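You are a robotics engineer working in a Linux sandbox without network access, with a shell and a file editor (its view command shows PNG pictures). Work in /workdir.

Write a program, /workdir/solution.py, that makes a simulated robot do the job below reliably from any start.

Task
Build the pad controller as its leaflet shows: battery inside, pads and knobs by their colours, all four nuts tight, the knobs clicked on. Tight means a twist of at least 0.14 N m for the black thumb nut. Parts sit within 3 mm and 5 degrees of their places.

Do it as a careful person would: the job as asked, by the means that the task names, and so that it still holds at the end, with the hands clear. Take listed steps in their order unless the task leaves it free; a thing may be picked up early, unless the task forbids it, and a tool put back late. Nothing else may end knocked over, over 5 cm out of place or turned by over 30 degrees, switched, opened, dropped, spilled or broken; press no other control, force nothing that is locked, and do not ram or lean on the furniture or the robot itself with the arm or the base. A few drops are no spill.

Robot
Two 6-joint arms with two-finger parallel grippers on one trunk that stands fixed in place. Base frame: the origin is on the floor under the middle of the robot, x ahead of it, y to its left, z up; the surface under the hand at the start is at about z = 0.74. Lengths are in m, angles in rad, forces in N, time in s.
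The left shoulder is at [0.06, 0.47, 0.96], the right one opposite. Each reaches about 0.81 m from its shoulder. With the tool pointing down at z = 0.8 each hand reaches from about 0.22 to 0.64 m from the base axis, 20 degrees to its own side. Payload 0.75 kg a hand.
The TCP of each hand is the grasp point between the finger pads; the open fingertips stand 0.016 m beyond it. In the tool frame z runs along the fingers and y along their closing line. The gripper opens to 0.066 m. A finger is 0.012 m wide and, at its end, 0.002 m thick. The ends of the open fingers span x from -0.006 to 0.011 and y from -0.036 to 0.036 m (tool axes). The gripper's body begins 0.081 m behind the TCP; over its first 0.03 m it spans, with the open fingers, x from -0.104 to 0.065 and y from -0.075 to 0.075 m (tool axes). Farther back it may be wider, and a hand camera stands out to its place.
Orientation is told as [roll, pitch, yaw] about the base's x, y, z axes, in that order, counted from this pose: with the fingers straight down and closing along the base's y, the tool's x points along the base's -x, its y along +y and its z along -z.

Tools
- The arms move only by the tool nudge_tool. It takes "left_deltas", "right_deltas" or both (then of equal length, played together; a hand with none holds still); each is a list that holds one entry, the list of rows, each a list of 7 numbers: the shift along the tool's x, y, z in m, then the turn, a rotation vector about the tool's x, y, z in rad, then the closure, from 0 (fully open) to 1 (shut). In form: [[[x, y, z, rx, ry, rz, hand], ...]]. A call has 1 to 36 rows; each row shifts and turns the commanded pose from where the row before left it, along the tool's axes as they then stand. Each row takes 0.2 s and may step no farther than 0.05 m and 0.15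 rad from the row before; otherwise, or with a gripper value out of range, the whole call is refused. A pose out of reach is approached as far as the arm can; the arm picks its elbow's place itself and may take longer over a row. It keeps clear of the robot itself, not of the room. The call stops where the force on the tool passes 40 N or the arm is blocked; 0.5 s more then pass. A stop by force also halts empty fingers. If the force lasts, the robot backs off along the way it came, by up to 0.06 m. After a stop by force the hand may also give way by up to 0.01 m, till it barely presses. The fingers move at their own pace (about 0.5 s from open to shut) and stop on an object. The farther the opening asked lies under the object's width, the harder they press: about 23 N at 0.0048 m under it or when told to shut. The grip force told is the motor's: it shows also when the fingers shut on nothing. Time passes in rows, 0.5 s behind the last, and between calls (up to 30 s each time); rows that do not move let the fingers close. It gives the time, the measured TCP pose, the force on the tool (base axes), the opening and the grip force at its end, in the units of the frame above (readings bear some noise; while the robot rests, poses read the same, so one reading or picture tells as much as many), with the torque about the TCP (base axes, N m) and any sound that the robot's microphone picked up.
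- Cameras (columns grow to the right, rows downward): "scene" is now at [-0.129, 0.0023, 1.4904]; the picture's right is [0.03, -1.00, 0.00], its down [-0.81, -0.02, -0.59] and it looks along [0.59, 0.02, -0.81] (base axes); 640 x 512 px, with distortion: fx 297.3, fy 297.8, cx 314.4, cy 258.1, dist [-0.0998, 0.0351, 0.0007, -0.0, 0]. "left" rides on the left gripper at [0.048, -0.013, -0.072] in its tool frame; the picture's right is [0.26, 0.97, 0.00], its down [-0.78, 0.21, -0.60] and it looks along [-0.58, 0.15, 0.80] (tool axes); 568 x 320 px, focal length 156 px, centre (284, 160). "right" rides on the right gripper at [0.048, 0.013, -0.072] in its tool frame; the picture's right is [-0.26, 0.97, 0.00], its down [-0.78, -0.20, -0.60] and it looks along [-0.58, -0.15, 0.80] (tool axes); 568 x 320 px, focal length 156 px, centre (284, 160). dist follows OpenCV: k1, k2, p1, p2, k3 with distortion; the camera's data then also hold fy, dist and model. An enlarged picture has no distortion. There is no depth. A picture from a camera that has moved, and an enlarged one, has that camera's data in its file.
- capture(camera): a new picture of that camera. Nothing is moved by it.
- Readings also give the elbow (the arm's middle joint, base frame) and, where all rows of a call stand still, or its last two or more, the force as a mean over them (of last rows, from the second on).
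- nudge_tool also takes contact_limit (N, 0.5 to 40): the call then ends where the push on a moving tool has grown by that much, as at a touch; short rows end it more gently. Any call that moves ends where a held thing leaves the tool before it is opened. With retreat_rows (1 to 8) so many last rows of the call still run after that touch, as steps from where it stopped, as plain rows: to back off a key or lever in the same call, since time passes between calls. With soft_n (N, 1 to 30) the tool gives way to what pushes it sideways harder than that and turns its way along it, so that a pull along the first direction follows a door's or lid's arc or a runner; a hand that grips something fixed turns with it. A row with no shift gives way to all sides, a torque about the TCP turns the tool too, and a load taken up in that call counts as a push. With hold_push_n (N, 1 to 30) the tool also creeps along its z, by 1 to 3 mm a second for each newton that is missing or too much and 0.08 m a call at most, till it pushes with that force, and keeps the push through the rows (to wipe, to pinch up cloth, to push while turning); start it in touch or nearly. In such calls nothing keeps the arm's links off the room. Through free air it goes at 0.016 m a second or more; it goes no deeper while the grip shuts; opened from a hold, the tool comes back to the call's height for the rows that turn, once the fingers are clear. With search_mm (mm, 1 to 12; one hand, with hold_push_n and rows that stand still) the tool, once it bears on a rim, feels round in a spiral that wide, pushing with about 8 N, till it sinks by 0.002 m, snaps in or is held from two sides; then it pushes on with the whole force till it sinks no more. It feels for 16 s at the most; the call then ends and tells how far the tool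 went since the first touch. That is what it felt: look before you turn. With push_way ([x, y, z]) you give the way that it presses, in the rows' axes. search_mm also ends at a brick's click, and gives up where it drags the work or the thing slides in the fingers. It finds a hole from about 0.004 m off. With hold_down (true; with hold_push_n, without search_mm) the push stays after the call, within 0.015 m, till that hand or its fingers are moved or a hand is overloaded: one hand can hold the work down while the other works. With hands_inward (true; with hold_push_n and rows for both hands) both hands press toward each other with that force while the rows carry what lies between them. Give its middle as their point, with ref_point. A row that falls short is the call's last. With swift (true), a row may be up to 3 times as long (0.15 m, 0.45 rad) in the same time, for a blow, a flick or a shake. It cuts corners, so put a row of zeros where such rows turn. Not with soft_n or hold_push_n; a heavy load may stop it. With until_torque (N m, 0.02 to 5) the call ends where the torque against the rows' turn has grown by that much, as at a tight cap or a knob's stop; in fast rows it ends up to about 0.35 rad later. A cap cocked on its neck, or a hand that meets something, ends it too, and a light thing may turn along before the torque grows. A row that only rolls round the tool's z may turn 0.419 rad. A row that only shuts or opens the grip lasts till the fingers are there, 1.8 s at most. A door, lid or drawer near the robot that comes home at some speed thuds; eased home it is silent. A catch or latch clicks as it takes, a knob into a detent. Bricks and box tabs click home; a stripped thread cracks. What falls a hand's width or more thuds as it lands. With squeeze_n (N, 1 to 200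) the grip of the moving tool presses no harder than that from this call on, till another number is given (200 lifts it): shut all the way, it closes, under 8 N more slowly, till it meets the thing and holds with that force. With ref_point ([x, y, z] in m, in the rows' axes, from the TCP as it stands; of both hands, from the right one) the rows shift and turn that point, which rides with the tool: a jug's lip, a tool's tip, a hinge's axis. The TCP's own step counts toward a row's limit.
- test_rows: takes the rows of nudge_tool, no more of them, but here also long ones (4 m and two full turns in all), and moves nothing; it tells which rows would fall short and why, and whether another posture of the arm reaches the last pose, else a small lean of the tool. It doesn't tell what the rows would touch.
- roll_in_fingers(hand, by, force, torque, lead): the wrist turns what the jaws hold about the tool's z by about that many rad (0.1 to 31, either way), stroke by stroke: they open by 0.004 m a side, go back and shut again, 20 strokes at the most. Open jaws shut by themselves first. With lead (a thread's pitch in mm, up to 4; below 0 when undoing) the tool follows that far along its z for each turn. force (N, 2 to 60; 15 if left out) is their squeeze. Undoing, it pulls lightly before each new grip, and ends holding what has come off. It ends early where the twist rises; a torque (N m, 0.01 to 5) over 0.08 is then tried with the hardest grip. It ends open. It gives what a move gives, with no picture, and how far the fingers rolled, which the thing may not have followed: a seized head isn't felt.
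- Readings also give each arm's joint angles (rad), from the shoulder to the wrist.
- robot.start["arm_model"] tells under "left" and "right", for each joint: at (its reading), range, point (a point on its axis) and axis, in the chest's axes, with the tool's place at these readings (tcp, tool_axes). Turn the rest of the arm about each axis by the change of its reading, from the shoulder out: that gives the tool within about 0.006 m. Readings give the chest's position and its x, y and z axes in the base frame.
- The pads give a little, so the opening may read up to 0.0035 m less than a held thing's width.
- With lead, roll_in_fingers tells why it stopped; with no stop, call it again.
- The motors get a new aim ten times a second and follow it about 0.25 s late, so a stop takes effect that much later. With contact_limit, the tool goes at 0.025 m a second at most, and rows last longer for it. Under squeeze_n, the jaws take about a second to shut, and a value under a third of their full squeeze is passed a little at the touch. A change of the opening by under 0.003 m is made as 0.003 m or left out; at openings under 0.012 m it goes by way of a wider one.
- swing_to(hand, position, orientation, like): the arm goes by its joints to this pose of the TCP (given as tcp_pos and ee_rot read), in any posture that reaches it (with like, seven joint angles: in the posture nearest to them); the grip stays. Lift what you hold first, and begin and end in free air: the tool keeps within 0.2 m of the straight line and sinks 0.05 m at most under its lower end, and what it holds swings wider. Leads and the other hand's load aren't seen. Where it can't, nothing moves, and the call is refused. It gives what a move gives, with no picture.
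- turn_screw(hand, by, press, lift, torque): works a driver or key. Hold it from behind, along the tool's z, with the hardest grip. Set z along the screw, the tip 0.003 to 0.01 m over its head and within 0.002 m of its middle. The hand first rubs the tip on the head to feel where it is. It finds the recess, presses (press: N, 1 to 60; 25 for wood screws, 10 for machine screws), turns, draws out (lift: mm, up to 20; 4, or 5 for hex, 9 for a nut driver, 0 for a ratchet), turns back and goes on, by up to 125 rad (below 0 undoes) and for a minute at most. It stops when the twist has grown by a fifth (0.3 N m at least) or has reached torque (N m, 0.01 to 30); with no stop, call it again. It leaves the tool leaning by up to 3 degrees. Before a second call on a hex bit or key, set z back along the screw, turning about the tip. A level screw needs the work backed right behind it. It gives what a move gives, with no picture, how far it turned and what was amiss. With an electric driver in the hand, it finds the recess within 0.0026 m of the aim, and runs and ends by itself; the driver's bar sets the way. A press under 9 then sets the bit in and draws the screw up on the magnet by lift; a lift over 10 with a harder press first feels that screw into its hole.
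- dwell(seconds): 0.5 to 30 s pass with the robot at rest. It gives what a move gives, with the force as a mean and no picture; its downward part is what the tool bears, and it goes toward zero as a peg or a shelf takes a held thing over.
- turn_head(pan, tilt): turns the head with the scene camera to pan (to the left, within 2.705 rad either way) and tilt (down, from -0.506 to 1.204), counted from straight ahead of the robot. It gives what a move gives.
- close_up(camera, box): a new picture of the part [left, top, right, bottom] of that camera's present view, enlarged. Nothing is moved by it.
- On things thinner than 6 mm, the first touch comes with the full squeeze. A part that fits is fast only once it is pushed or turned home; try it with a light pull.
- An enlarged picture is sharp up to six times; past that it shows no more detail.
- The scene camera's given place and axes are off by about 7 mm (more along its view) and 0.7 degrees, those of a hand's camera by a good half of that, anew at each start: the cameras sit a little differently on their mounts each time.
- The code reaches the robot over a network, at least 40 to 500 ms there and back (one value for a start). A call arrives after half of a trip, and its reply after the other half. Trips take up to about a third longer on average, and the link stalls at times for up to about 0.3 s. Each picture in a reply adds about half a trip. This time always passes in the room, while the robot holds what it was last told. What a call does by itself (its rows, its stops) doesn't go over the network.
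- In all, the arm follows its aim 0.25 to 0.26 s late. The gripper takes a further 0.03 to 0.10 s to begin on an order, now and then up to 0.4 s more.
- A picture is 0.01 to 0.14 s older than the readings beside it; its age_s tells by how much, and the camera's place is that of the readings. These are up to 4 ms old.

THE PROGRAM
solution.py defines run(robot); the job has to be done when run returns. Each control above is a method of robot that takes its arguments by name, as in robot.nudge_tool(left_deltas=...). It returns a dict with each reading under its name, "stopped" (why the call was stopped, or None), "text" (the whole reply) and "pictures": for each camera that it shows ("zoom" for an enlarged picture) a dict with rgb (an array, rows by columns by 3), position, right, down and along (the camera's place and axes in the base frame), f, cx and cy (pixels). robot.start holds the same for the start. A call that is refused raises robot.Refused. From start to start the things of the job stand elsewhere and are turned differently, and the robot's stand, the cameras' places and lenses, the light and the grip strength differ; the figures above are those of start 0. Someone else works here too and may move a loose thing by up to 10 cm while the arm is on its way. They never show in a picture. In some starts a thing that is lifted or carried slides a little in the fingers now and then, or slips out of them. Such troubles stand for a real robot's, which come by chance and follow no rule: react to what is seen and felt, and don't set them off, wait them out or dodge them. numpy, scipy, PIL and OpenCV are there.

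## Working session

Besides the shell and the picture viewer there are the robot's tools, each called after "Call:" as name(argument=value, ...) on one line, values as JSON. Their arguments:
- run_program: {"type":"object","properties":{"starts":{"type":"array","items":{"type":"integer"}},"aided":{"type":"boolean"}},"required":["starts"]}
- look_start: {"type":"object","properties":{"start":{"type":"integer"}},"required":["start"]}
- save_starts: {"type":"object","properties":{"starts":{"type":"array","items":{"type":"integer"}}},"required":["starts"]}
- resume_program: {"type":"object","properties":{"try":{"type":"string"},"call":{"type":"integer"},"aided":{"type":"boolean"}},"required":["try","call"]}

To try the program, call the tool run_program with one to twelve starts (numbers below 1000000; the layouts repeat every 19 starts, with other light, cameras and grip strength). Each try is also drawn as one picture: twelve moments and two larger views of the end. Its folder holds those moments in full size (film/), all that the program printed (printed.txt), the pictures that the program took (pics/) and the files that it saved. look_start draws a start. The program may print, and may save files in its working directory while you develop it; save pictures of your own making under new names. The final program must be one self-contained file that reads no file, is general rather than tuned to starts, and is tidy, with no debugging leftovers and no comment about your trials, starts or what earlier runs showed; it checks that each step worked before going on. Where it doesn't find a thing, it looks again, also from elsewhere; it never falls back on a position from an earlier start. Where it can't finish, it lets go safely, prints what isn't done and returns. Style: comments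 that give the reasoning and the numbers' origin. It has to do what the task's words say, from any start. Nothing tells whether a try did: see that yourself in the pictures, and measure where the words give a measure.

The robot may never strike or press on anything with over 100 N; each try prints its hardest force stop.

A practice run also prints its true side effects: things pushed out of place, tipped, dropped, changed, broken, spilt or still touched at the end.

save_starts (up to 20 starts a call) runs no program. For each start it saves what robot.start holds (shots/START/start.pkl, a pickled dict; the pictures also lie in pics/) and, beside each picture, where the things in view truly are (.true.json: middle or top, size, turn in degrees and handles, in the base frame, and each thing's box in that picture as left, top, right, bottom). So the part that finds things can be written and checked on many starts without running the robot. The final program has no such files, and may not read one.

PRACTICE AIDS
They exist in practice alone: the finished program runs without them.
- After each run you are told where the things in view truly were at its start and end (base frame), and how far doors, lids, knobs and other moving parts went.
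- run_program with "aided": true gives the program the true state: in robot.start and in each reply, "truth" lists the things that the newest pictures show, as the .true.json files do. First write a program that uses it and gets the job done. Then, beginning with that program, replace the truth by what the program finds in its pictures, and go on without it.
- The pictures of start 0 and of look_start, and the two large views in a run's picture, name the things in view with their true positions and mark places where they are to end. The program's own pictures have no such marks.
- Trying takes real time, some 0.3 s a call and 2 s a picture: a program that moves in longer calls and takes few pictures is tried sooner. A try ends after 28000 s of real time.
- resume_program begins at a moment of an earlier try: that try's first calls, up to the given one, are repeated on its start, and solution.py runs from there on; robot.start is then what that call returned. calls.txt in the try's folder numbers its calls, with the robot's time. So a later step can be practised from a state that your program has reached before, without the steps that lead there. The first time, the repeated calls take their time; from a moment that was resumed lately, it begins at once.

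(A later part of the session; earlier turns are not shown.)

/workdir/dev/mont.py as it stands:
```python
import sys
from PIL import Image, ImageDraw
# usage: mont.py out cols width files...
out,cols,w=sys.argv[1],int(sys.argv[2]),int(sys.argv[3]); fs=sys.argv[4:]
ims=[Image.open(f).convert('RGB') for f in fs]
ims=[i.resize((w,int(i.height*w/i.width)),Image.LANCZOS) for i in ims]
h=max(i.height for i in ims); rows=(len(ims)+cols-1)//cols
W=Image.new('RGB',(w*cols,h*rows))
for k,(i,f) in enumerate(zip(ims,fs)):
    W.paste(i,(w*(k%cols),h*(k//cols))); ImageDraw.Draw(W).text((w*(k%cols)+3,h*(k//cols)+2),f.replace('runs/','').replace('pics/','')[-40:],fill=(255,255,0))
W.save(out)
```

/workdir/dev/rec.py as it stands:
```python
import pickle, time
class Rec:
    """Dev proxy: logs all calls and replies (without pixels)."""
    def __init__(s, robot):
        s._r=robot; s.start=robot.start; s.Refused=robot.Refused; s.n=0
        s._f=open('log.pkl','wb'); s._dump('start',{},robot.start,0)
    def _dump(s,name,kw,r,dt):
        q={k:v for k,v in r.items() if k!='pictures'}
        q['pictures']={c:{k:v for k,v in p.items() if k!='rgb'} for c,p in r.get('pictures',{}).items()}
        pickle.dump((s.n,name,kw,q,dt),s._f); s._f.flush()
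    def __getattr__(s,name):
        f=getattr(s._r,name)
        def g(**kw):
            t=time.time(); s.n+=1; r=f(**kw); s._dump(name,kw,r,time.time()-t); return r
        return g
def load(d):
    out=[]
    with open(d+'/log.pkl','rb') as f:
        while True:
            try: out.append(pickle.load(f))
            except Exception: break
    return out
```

View /tmp/a.png

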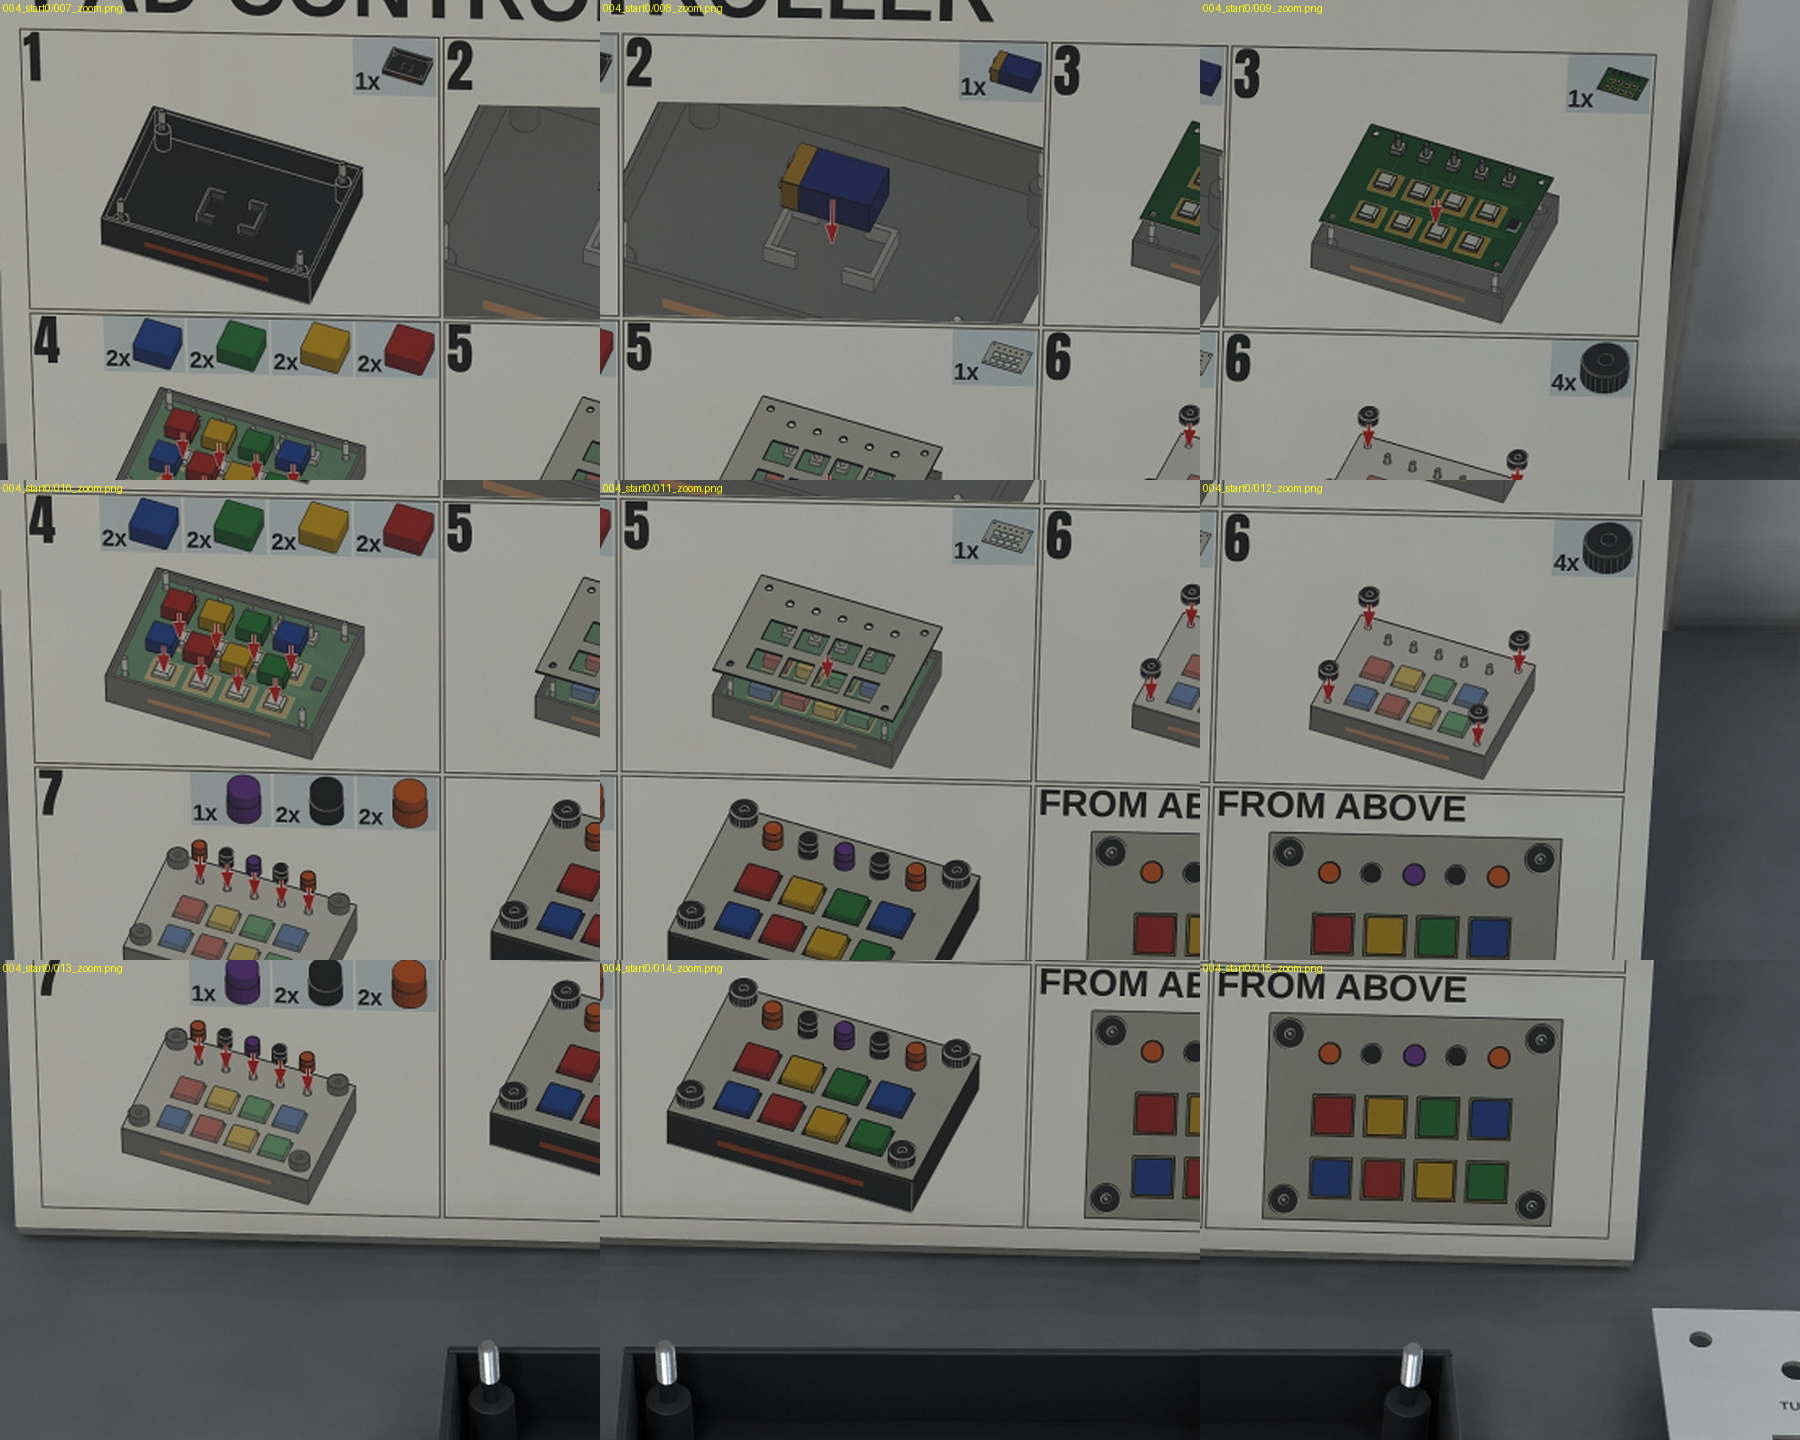

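```bash
cd /workdir; rm /tmp/a.png; P=runs/005_start0/pics; ls $P/*.png | xargs -n1 basename | tr '\n' ' '; python3 dev/mont.py /tmp/a.png 2 700 $(ls $P/*left.png | tail -1) $(ls $P/*zoom.png | sed -n '2p;6p') $(ls $P/*zoom.png | tail -3)
python3 - <<'E'
import sys; sys.path.insert(0,'dev')
from rec import load
L=load('runs/005_start0')
print(L[12][3]['text'])
E
```

```text
000_left.png 000_right.png 000_scene.png 003_left.png 004_zoom.png 005_zoom.png 006_zoom.png 007_zoom.png 008_zoom.png 014_zoom.png 017_zoom.png 020_zoom.png 024_zoom.png 027_zoom.png 030_zoom.png 034_zoom.png 037_zoom.png 040_zoom.png 044_zoom.png 047_zoom.png 050_zoom.png 053_zoom.png 057_zoom.png 060_zoom.png 063_zoom.png 067_zoom.png 070_zoom.png 073_zoom.png 077_zoom.png 080_zoom.png 083_zoom.png 086_zoom.png 090_zoom.png 093_zoom.png 096_zoom.png 100_zoom.png 103_zoom.png 106_zoom.png 110_zoom.png 113_zoom.png 116_zoom.png 119_zoom.png 123_zoom.png 126_zoom.png 129_zoom.png 132_zoom.png 134_zoom.png 136_zoom.png 138_zoom.png time: 7.2
left_tcp_pos: [0.4568, 0.2522, 0.8547]
left_ee_rot: [0.009, 0.012, 0.005]
left_contact_force: [2.4, -1.1, 1.3]
left_torque: [0.06, 0.12, 0.02]
left_finger_gap: 0.0659
left_grip_force: 0.0
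left_joint angles: [0.503, 0.483, 0.0, 1.587, -0.002, 1.087, 0.508]
left_elbow: [0.2281, 0.377, 1.1981]
right_tcp_pos: [0.3308, -0.5501, 1.0448]
right_ee_rot: [-0.012, 0.019, -0.798]
right_contact_force: [3.4, -0.2, 1.8]
right_torque: [-0.09, 0.08, 0.01]
right_finger_gap: 0.0659
right_grip_force: 0.0
right_joint angles: [-0.288, -0.236, 0.0, 1.878, 0.0, 1.524, 0.51]
right_elbow: [0.048, -0.467, 1.2661]
left joints allow a turn about the tool's z of: [3.491, -2.443]
chest position: [0.0001, -0.0, 0.9599]
chest axes: [[1.0, 0.0, 0.0], [0.0, 1.0, 0.0], [0.0, 0.0, 1.0]]
head pan, tilt: [0.03, 0.941]
```

View /tmp/a.png

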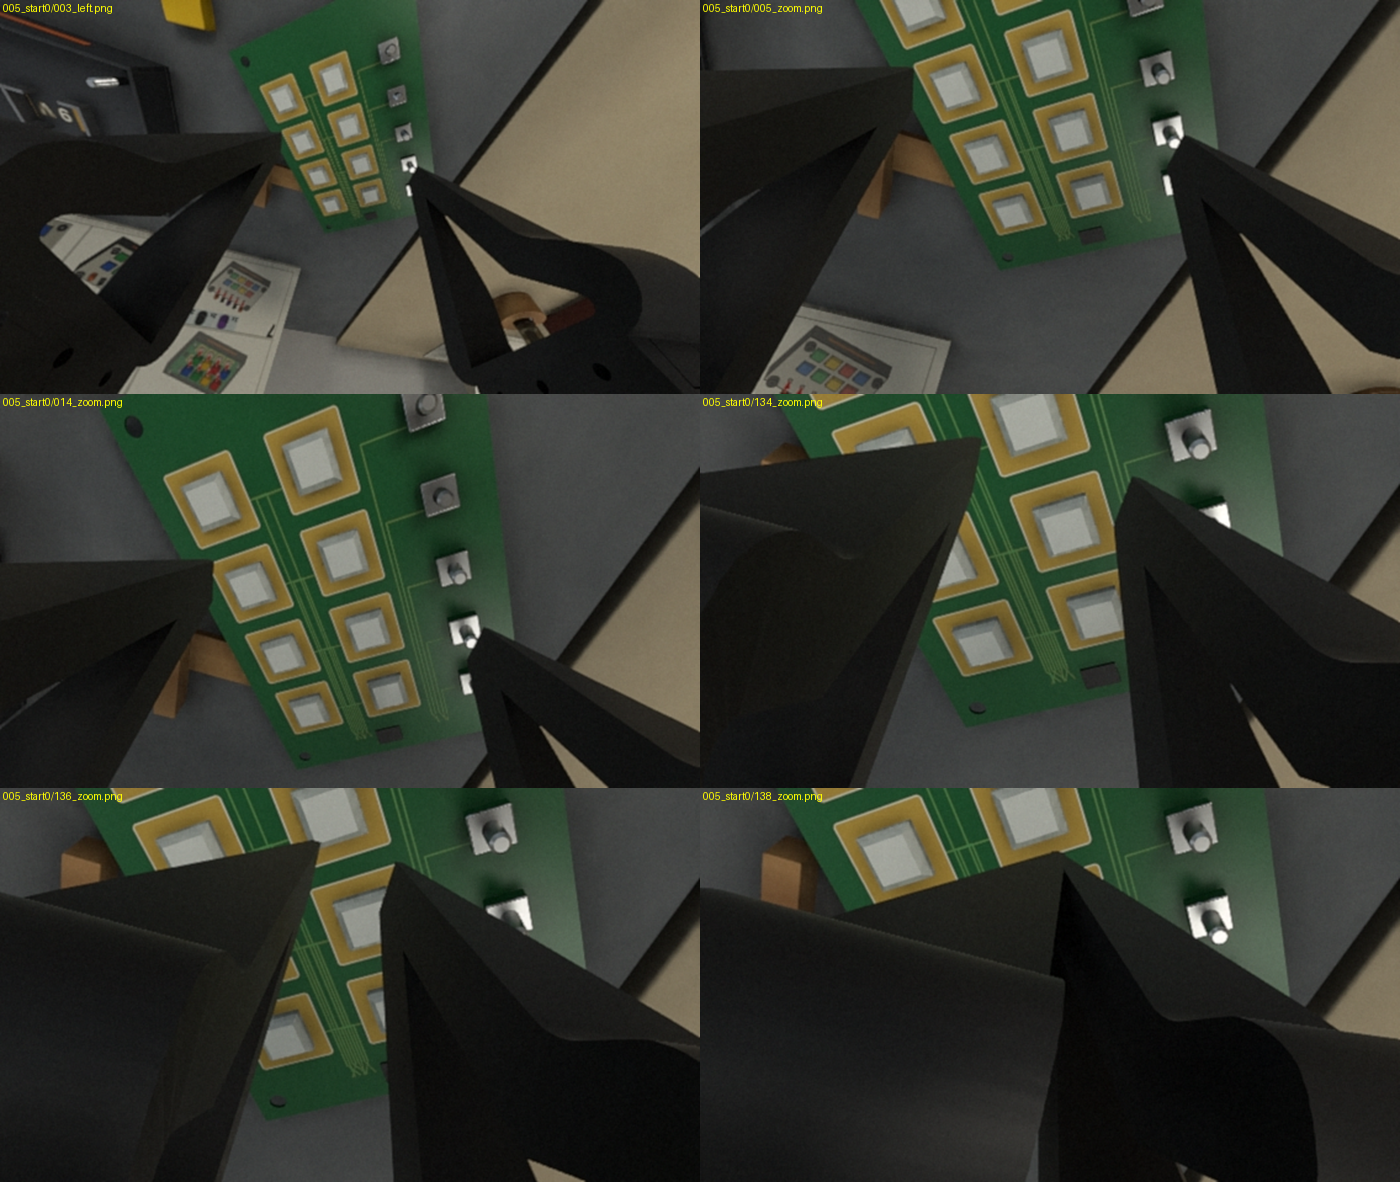

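```bash
cd /workdir; cat > dev/kin.py <<'E'
import numpy as np
from scipy.spatial.transform import Rotation as Rot
R0=np.diag([-1.,1,-1])
def Rz(a): c,s=np.cos(a),np.sin(a); return np.array([[c,-s,0],[s,c,0],[0,0,1.]])
def Ry(a): c,s=np.cos(a),np.sin(a); return np.array([[c,0,s],[0,1.,0],[-s,0,c]])
def Rx(a): c,s=np.cos(a),np.sin(a); return np.array([[1.,0,0],[0,c,-s],[0,s,c]])
def pose(R=np.eye(3),p=(0,0,0)):
    T=np.eye(4); T[:3,:3]=R; T[:3,3]=p; return T
def inv(T): return pose(T[:3,:3].T,-T[:3,:3].T@T[:3,3])
def rpy(p,o): return pose(Rot.from_euler('xyz',o).as_matrix()@R0,p)
def reading(r,h): return rpy(r[h+'_tcp_pos'],r[h+'_ee_rot'])
def joints(r,h): return np.array(r[h+'_joint angles'])[[0,1,3,4,5,6]]
L1,L2,L3,B=0.30585,0.3,0.1998,0.19595
def sh(h): return np.array([0.06,0.47 if h=='left' else -0.47,0.96])
def fk(q,h):
    s=-1 if h=='left' else 1
    A=Rz(s*q[0]); F=A@Ry(q[1]+q[2]); R=F@Rz(s*q[3])@Ry(q[4])@Rz(s*q[5])
    return pose(R,sh(h)+L1*(A@Ry(q[1]+B))[:,2]+L2*F[:,2]+L3*R[:,2])
def ik(T,h):
    s=-1 if h=='left' else 1
    w=T[:3,3]-L3*T[:3,2]-sh(h); d=np.linalg.norm(w)
    a=np.arctan2(w[1],w[0]); e=np.arccos((d*d-L1*L1-L2*L2)/(2*L1*L2))
    u=np.arctan2(np.hypot(*w[:2]),w[2])-np.arctan2(L2*np.sin(e),L1+L2*np.cos(e))
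    M=(Rz(a)@Ry(u+e)).T@T[:3,:3]
    return np.array([s*a,u-B,e+B,s*np.arctan2(M[1,2],M[0,2]),np.arccos(M[2,2]),s*np.arctan2(M[2,1],-M[2,0])])
def step(row): return pose(Rot.from_rotvec(row[3:6]).as_matrix(),row[:3])
def row(A,Bm,g):
    D=inv(A)@Bm; return [*map(float,D[:3,3]),*map(float,Rot.from_matrix(D[:3,:3]).as_rotvec()),float(g)]
def jac(q,h):
    T=fk(q,h); J=np.zeros((6,6))
    for j in range(6):
        d=np.zeros(6); d[j]=1e-6; U=fk(q+d,h)
        J[:3,j]=(U[:3,3]-T[:3,3])/1e-6; J[3:,j]=Rot.from_matrix(U[:3,:3]@T[:3,:3].T).as_rotvec()/1e-6
    return J
E
python3 - <<'E'
import sys; sys.path.insert(0,'dev')
from rec import load
from kin import *
np.set_printoptions(precision=1,suppress=True,linewidth=200)
L=load('runs/005_start0')
C=rpy([0.46,0.25,0.86],[0,0,0]); q0=ik(C,'left');k=0
for n,name,kw,r,dt in L[2:]:
    if name=='nudge_tool':
        for w in kw['left_deltas'][0]: C=C@step(w)
    elif name!='swing_to': continue
    q=ik(reading(r,'left'),'left'); qc=ik(C,'left')
    tau=jac(q,'left').T@np.r_[r['left_contact_force'],r['left_torque']]
    if k%3==0: print(n,(qc-q0)*1e3,(q-q0)*1e3,(qc-q)*1e3,tau*10)
    k+=1
print(q,(q-joints(r,'left'))*1e3)
E
python3 -c "import matplotlib; print(matplotlib.__version__)"; pip list 2>/dev/null | head -40
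```

```text
2 [0. 0. 0. 0. 0. 0.] [-0.5  5.   0.4 -3.1  4.1  5.8] [ 0.5 -5.  -0.4  3.1 -4.1 -5.8] [ -0.1 -13.9  -7.7   0.1   1.1  -0.1]
11 [ 1.1 -2.6  4.4  0.  -1.9  1.1] [-0.7  6.9  1.1 -2.   3.4  5.2] [ 1.7 -9.4  3.4  2.  -5.2 -4.2] [-1.2 -8.1 -7.4 -0.1 -0.6  0.2]
15 [  4.3 -10.3  17.6   0.   -7.4   4.3] [ 0.9  5.8 18.2 -2.1 -4.7  5.8] [  3.3 -16.   -0.6   2.1  -2.7  -1.6] [ -0.7  -6.8 -13.8  -0.2  -6.1  -0.2]
20 [  7.5 -17.9  30.7   0.  -12.8   7.5] [  5.    5.5  32.2  -1.1 -10.8   7.4] [  2.5 -23.5  -1.4   1.1  -2.    0.1] [  1.9  -1.6 -14.9   0.6  -8.8  -0.3]
24 [ 10.8 -25.5  43.7   0.  -18.1  10.8] [  7.8   5.1  45.5  -2.1 -15.1  10.5] [  3.  -30.6  -1.8   2.1  -3.    0.2] [ -0.2   0.9 -16.    0.3 -10.5   0.2]
29 [ 11.9 -28.1  48.    0.  -19.9  11.9] [ 11.1   1.8  51.7  -2.  -18.   13.8] [  0.8 -29.8  -3.7   2.   -1.9  -1.9] [ 2.4  2.1 -9.   1.  -7.2 -0. ]
33 [  8.6 -20.5  35.1   0.  -14.6   8.6] [ 10.9   1.3  49.3  -1.1 -17.9  13.3] [ -2.4 -21.7 -14.3   1.1   3.3  -4.7] [-0.5  6.1  6.1 -0.3  0.8 -0.2]
38 [  5.3 -12.8  22.    0.   -9.2   5.3] [  9.9   1.1  36.7  -2.1 -12.6  11.8] [ -4.5 -14.  -14.6   2.1   3.5  -6.4] [ 2.   6.  12.   1.3  4.8 -0.1]
42 [ 2.1 -5.2  8.9  0.  -3.7  2.1] [  6.4  -0.   25.5  -2.3 -10.6   7.5] [ -4.3  -5.1 -16.7   2.3   6.9  -5.4] [ 2.8  7.5 16.4  1.3  7.6  0.1]
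47 [-1.9 -1.4  2.4  0.  -1.  -1.9] [ 3.2  4.5 14.3 -2.3 -3.9  4.2] [ -5.1  -5.9 -11.9   2.3   2.9  -6.2] [ 1.5 -0.1  8.8  0.7  5.3  0.1]
51 [-7.7 -5.6  9.7  0.  -4.  -7.7] [-2.8  5.2 13.4 -2.4 -3.8 -1.7] [ -4.9 -10.9  -3.7   2.4  -0.3  -6. ] [ 1.  -6.2 -4.9  0.7 -0.8  0.3]
56 [-13.5  -9.8  16.8   0.   -7.  -13.5] [-8.   5.4 18.4 -1.4 -5.  -7.4] [ -5.5 -15.2  -1.6   1.4  -2.   -6.1] [  3.7  -4.3 -11.2   1.8  -5.5   0.3]
60 [-19.4 -13.9  23.8   0.   -9.9 -19.4] [-14.3   4.6  26.1  -1.9  -8.2 -11.6] [ -5.  -18.5  -2.3   1.9  -1.7  -7.8] [ -0.6  -6.8 -14.9  -0.1  -6.8   0.2]
65 [-21.4 -15.3  26.1   0.  -10.9 -21.4] [-19.    5.3  30.2  -2.9 -10.4 -15.7] [ -2.4 -20.6  -4.1   2.9  -0.5  -5.7] [-0.1  0.3 -7.7 -0.5 -5.  -0.1]
69 [-15.5 -11.2  19.1   0.   -8.  -15.5] [-18.5   4.5  31.2  -0.9 -11.5 -16.1] [  3.  -15.7 -12.    0.9   3.5   0.7] [ 4.7  6.1 11.1  1.7  4.6  0. ]
74 [-9.6 -7.  12.1  0.  -5.  -9.6] [-13.3   5.3  22.5  -2.4  -6.3 -10.3] [  3.6 -12.3 -10.4   2.4   1.2   0.6] [ 2.8  9.  17.5  1.1  7.7 -0.1]
78 [-3.8 -2.8  4.9  0.  -2.  -3.8] [-7.2  4.7 19.7 -2.4 -7.3 -4.1] [  3.4  -7.5 -14.8   2.4   5.3   0.3] [-2.9  8.3 18.9 -1.5  9.  -0.4]
83 [ 0.   1.5  1.1  0.  -2.7  0. ] [-1.4  6.1 13.8 -2.4 -5.  -0.3] [  1.4  -4.5 -12.7   2.4   2.4   0.3] [-1.   3.3 15.8 -0.7  8.6 -0.2]
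87 [  0.    6.2   4.3   0.  -10.6   0. ] [-0.8  9.6 13.5 -2.9 -9.1  0.6] [ 0.8 -3.3 -9.1  2.9 -1.5 -0.6] [ 2.6 -3.1  3.1  1.5  4.6  0.1]
92 [  0.   11.    7.5   0.  -18.5   0. ] [ -1.4  17.8  12.5  -1.9 -14.6  -0.5] [ 1.4 -6.8 -5.   1.9 -3.9  0.5] [ 1.2 -1.8  5.4  0.1  5.5 -0.2]
96 [  0.   15.8  10.5   0.  -26.3   0. ] [ -1.1  20.   14.1  -2.1 -22.8  -0.1] [ 1.1 -4.1 -3.5  2.1 -3.6  0.1] [  1.6 -12.9  -9.1   0.6  -0.   -0.1]
101 [  0.   17.5  11.5   0.  -29.    0. ] [ -1.1  25.2  14.1  -2.1 -28.   -0.1] [ 1.1 -7.8 -2.6  2.1 -0.9  0.1] [-1.1 -6.4 -5.2 -0.1 -0.6 -0. ]
105 [  0.   12.6   8.5   0.  -21.1   0. ] [ -0.7  25.7  13.7  -1.9 -23.6   0.1] [  0.7 -13.1  -5.2   1.9   2.5  -0.1] [ 1.9 -2.2  2.5  0.5  1.8 -0.2]
110 [  0.    7.8   5.4   0.  -13.2   0. ] [ -0.4  25.4  13.8  -2.1 -17.7   0.5] [  0.4 -17.6  -8.4   2.1   4.5  -0.5] [-2.1  5.8  4.7 -0.6  0.  -0.2]
114 [ 0.   3.1  2.2  0.  -5.3  0. ] [ -0.   25.3  13.1  -3.3 -10.5   1.4] [  0.  -22.1 -10.9   3.3   5.2  -1.4] [-2.9  3.9  0.  -1.  -2.5 -0. ]
119 [0. 0. 0. 0. 0. 0.] [-0.5 22.6 13.2 -1.6 -3.1  0. ] [  0.5 -22.6 -13.2   1.6   3.1  -0. ] [ 1.7 10.4  6.6  0.6 -0.6  0. ]
125 [0. 0. 0. 0. 0. 0.] [-0.4 22.8  9.9 -1.6  0.1  0.2] [  0.4 -22.8  -9.9   1.6  -0.1  -0.2] [-2.7  5.6  1.5 -1.5 -1.7  0. ]Traceback (most recent call last):
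  File "<stdin>", line 15, in <module>
  File "/workdir/dev/kin.py", line 12, in joints
    def joints(r,h): return np.array(r[h+'_joint angles'])[[0,1,3,4,5,6]]
                                     ~^^^^^^^^^^^^^^^^^^^
KeyError: 'left_joint angles'
Traceback (most recent call last):
  File "<string>", line 1, in <module>
    import matplotlib; print(matplotlib.__version__)
    ^^^^^^^^^^^^^^^^^
ModuleNotFoundError: No module named 'matplotlib'
```

```bash
cd /workdir
cat > solution.py <<'E'
import numpy as np, pickle, os, sys, time
sys.path.insert(0,'/workdir/dev')
from rec import Rec
from kin import *
def run(robot):
    t0=time.time()
    robot=Rec(robot)
    tr={t['name'].split()[-1]:t for t in robot.start['truth']}
    def park(h): return robot.swing_to(hand=h,position=[0.36,0.47 if h=='left' else -0.47,1.0],orientation=[0,0,0])
    park('left');park('right')
    robot.turn_head(pan=0,tilt=0.93)
    robot.capture(camera='scene')
    for u in (95,235,375): robot.close_up(camera='scene',box=[u,182,u+160,310])
    c=robot.capture(camera='scene')['pictures']['scene']
    def px(p):
        d=np.array(p)-c['position']; z=d@c['along']
        return c['cx']+c['f']*(d@c['right'])/z, c['cy']+c['f']*(d@c['down'])/z
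    for k in ('case','board','plate'):
        u,v=px(tr[k]['centre']); robot.close_up(camera='scene',box=[u-50,v-40,u+50,v+40])
    u,v=px(np.array(tr['case']['centre'])+[0.16,-0.02,0.08]); robot.close_up(camera='scene',box=[u-75,v-60,u+75,v+60])
    rng=np.random.default_rng(int(abs(tr['case']['centre'][1])*1e3))
    for h,k in (('left','board'),('right','plate')):
        n=0
        for it in range(3000):
            R=Rz(rng.uniform(-2.2,2.2))@Ry(rng.uniform(-.45,.45))@Rx(rng.uniform(-.25,.25))@R0
            tgt=np.array(tr[k if n<9 else 'case']['centre'])
            T=pose(R,tgt-R@[0.035,rng.uniform(-.02,.02),rng.uniform(0.09,0.13)])
            with np.errstate(all='ignore'): q=ik(T,h)
            if not np.isfinite(q).all() or q[1]>1.15 or q[2]<0.45 or abs(q[5])>2.8 or abs(q[3])>1 or q[4]<0.5 or q[4]>2.1: continue
            if T[0,3]>tr['plate']['centre'][0]-0.02 or T[2,3]<0.85: continue
            try:
                if n in (0,9): robot.swing_to(hand=h,position=list(T[:3,3]+[0,0,0.06]),orientation=list(Rot.from_matrix(R@R0.T).as_euler('xyz')),like=list(np.insert(q,2,0)))
                robot.swing_to(hand=h,position=list(T[:3,3]),orientation=list(Rot.from_matrix(R@R0.T).as_euler('xyz')),like=list(np.insert(q,2,0)))
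            except robot.Refused as e: continue
            robot.close_up(camera=h,box=[94,0,474,214])
            n+=1
            if n==9:
                for g in (0.3,0.6,0.8,0.0):
                    robot.nudge_tool(**{h+'_deltas':[[[0,0,0,0,0,0,g]]]}); robot.close_up(camera=h,box=[204,85,364,175])
            if n==12: break
        park(h)
    print(round(t0%10000),round(time.time()-t0))
E
```

```text
(no output)
```

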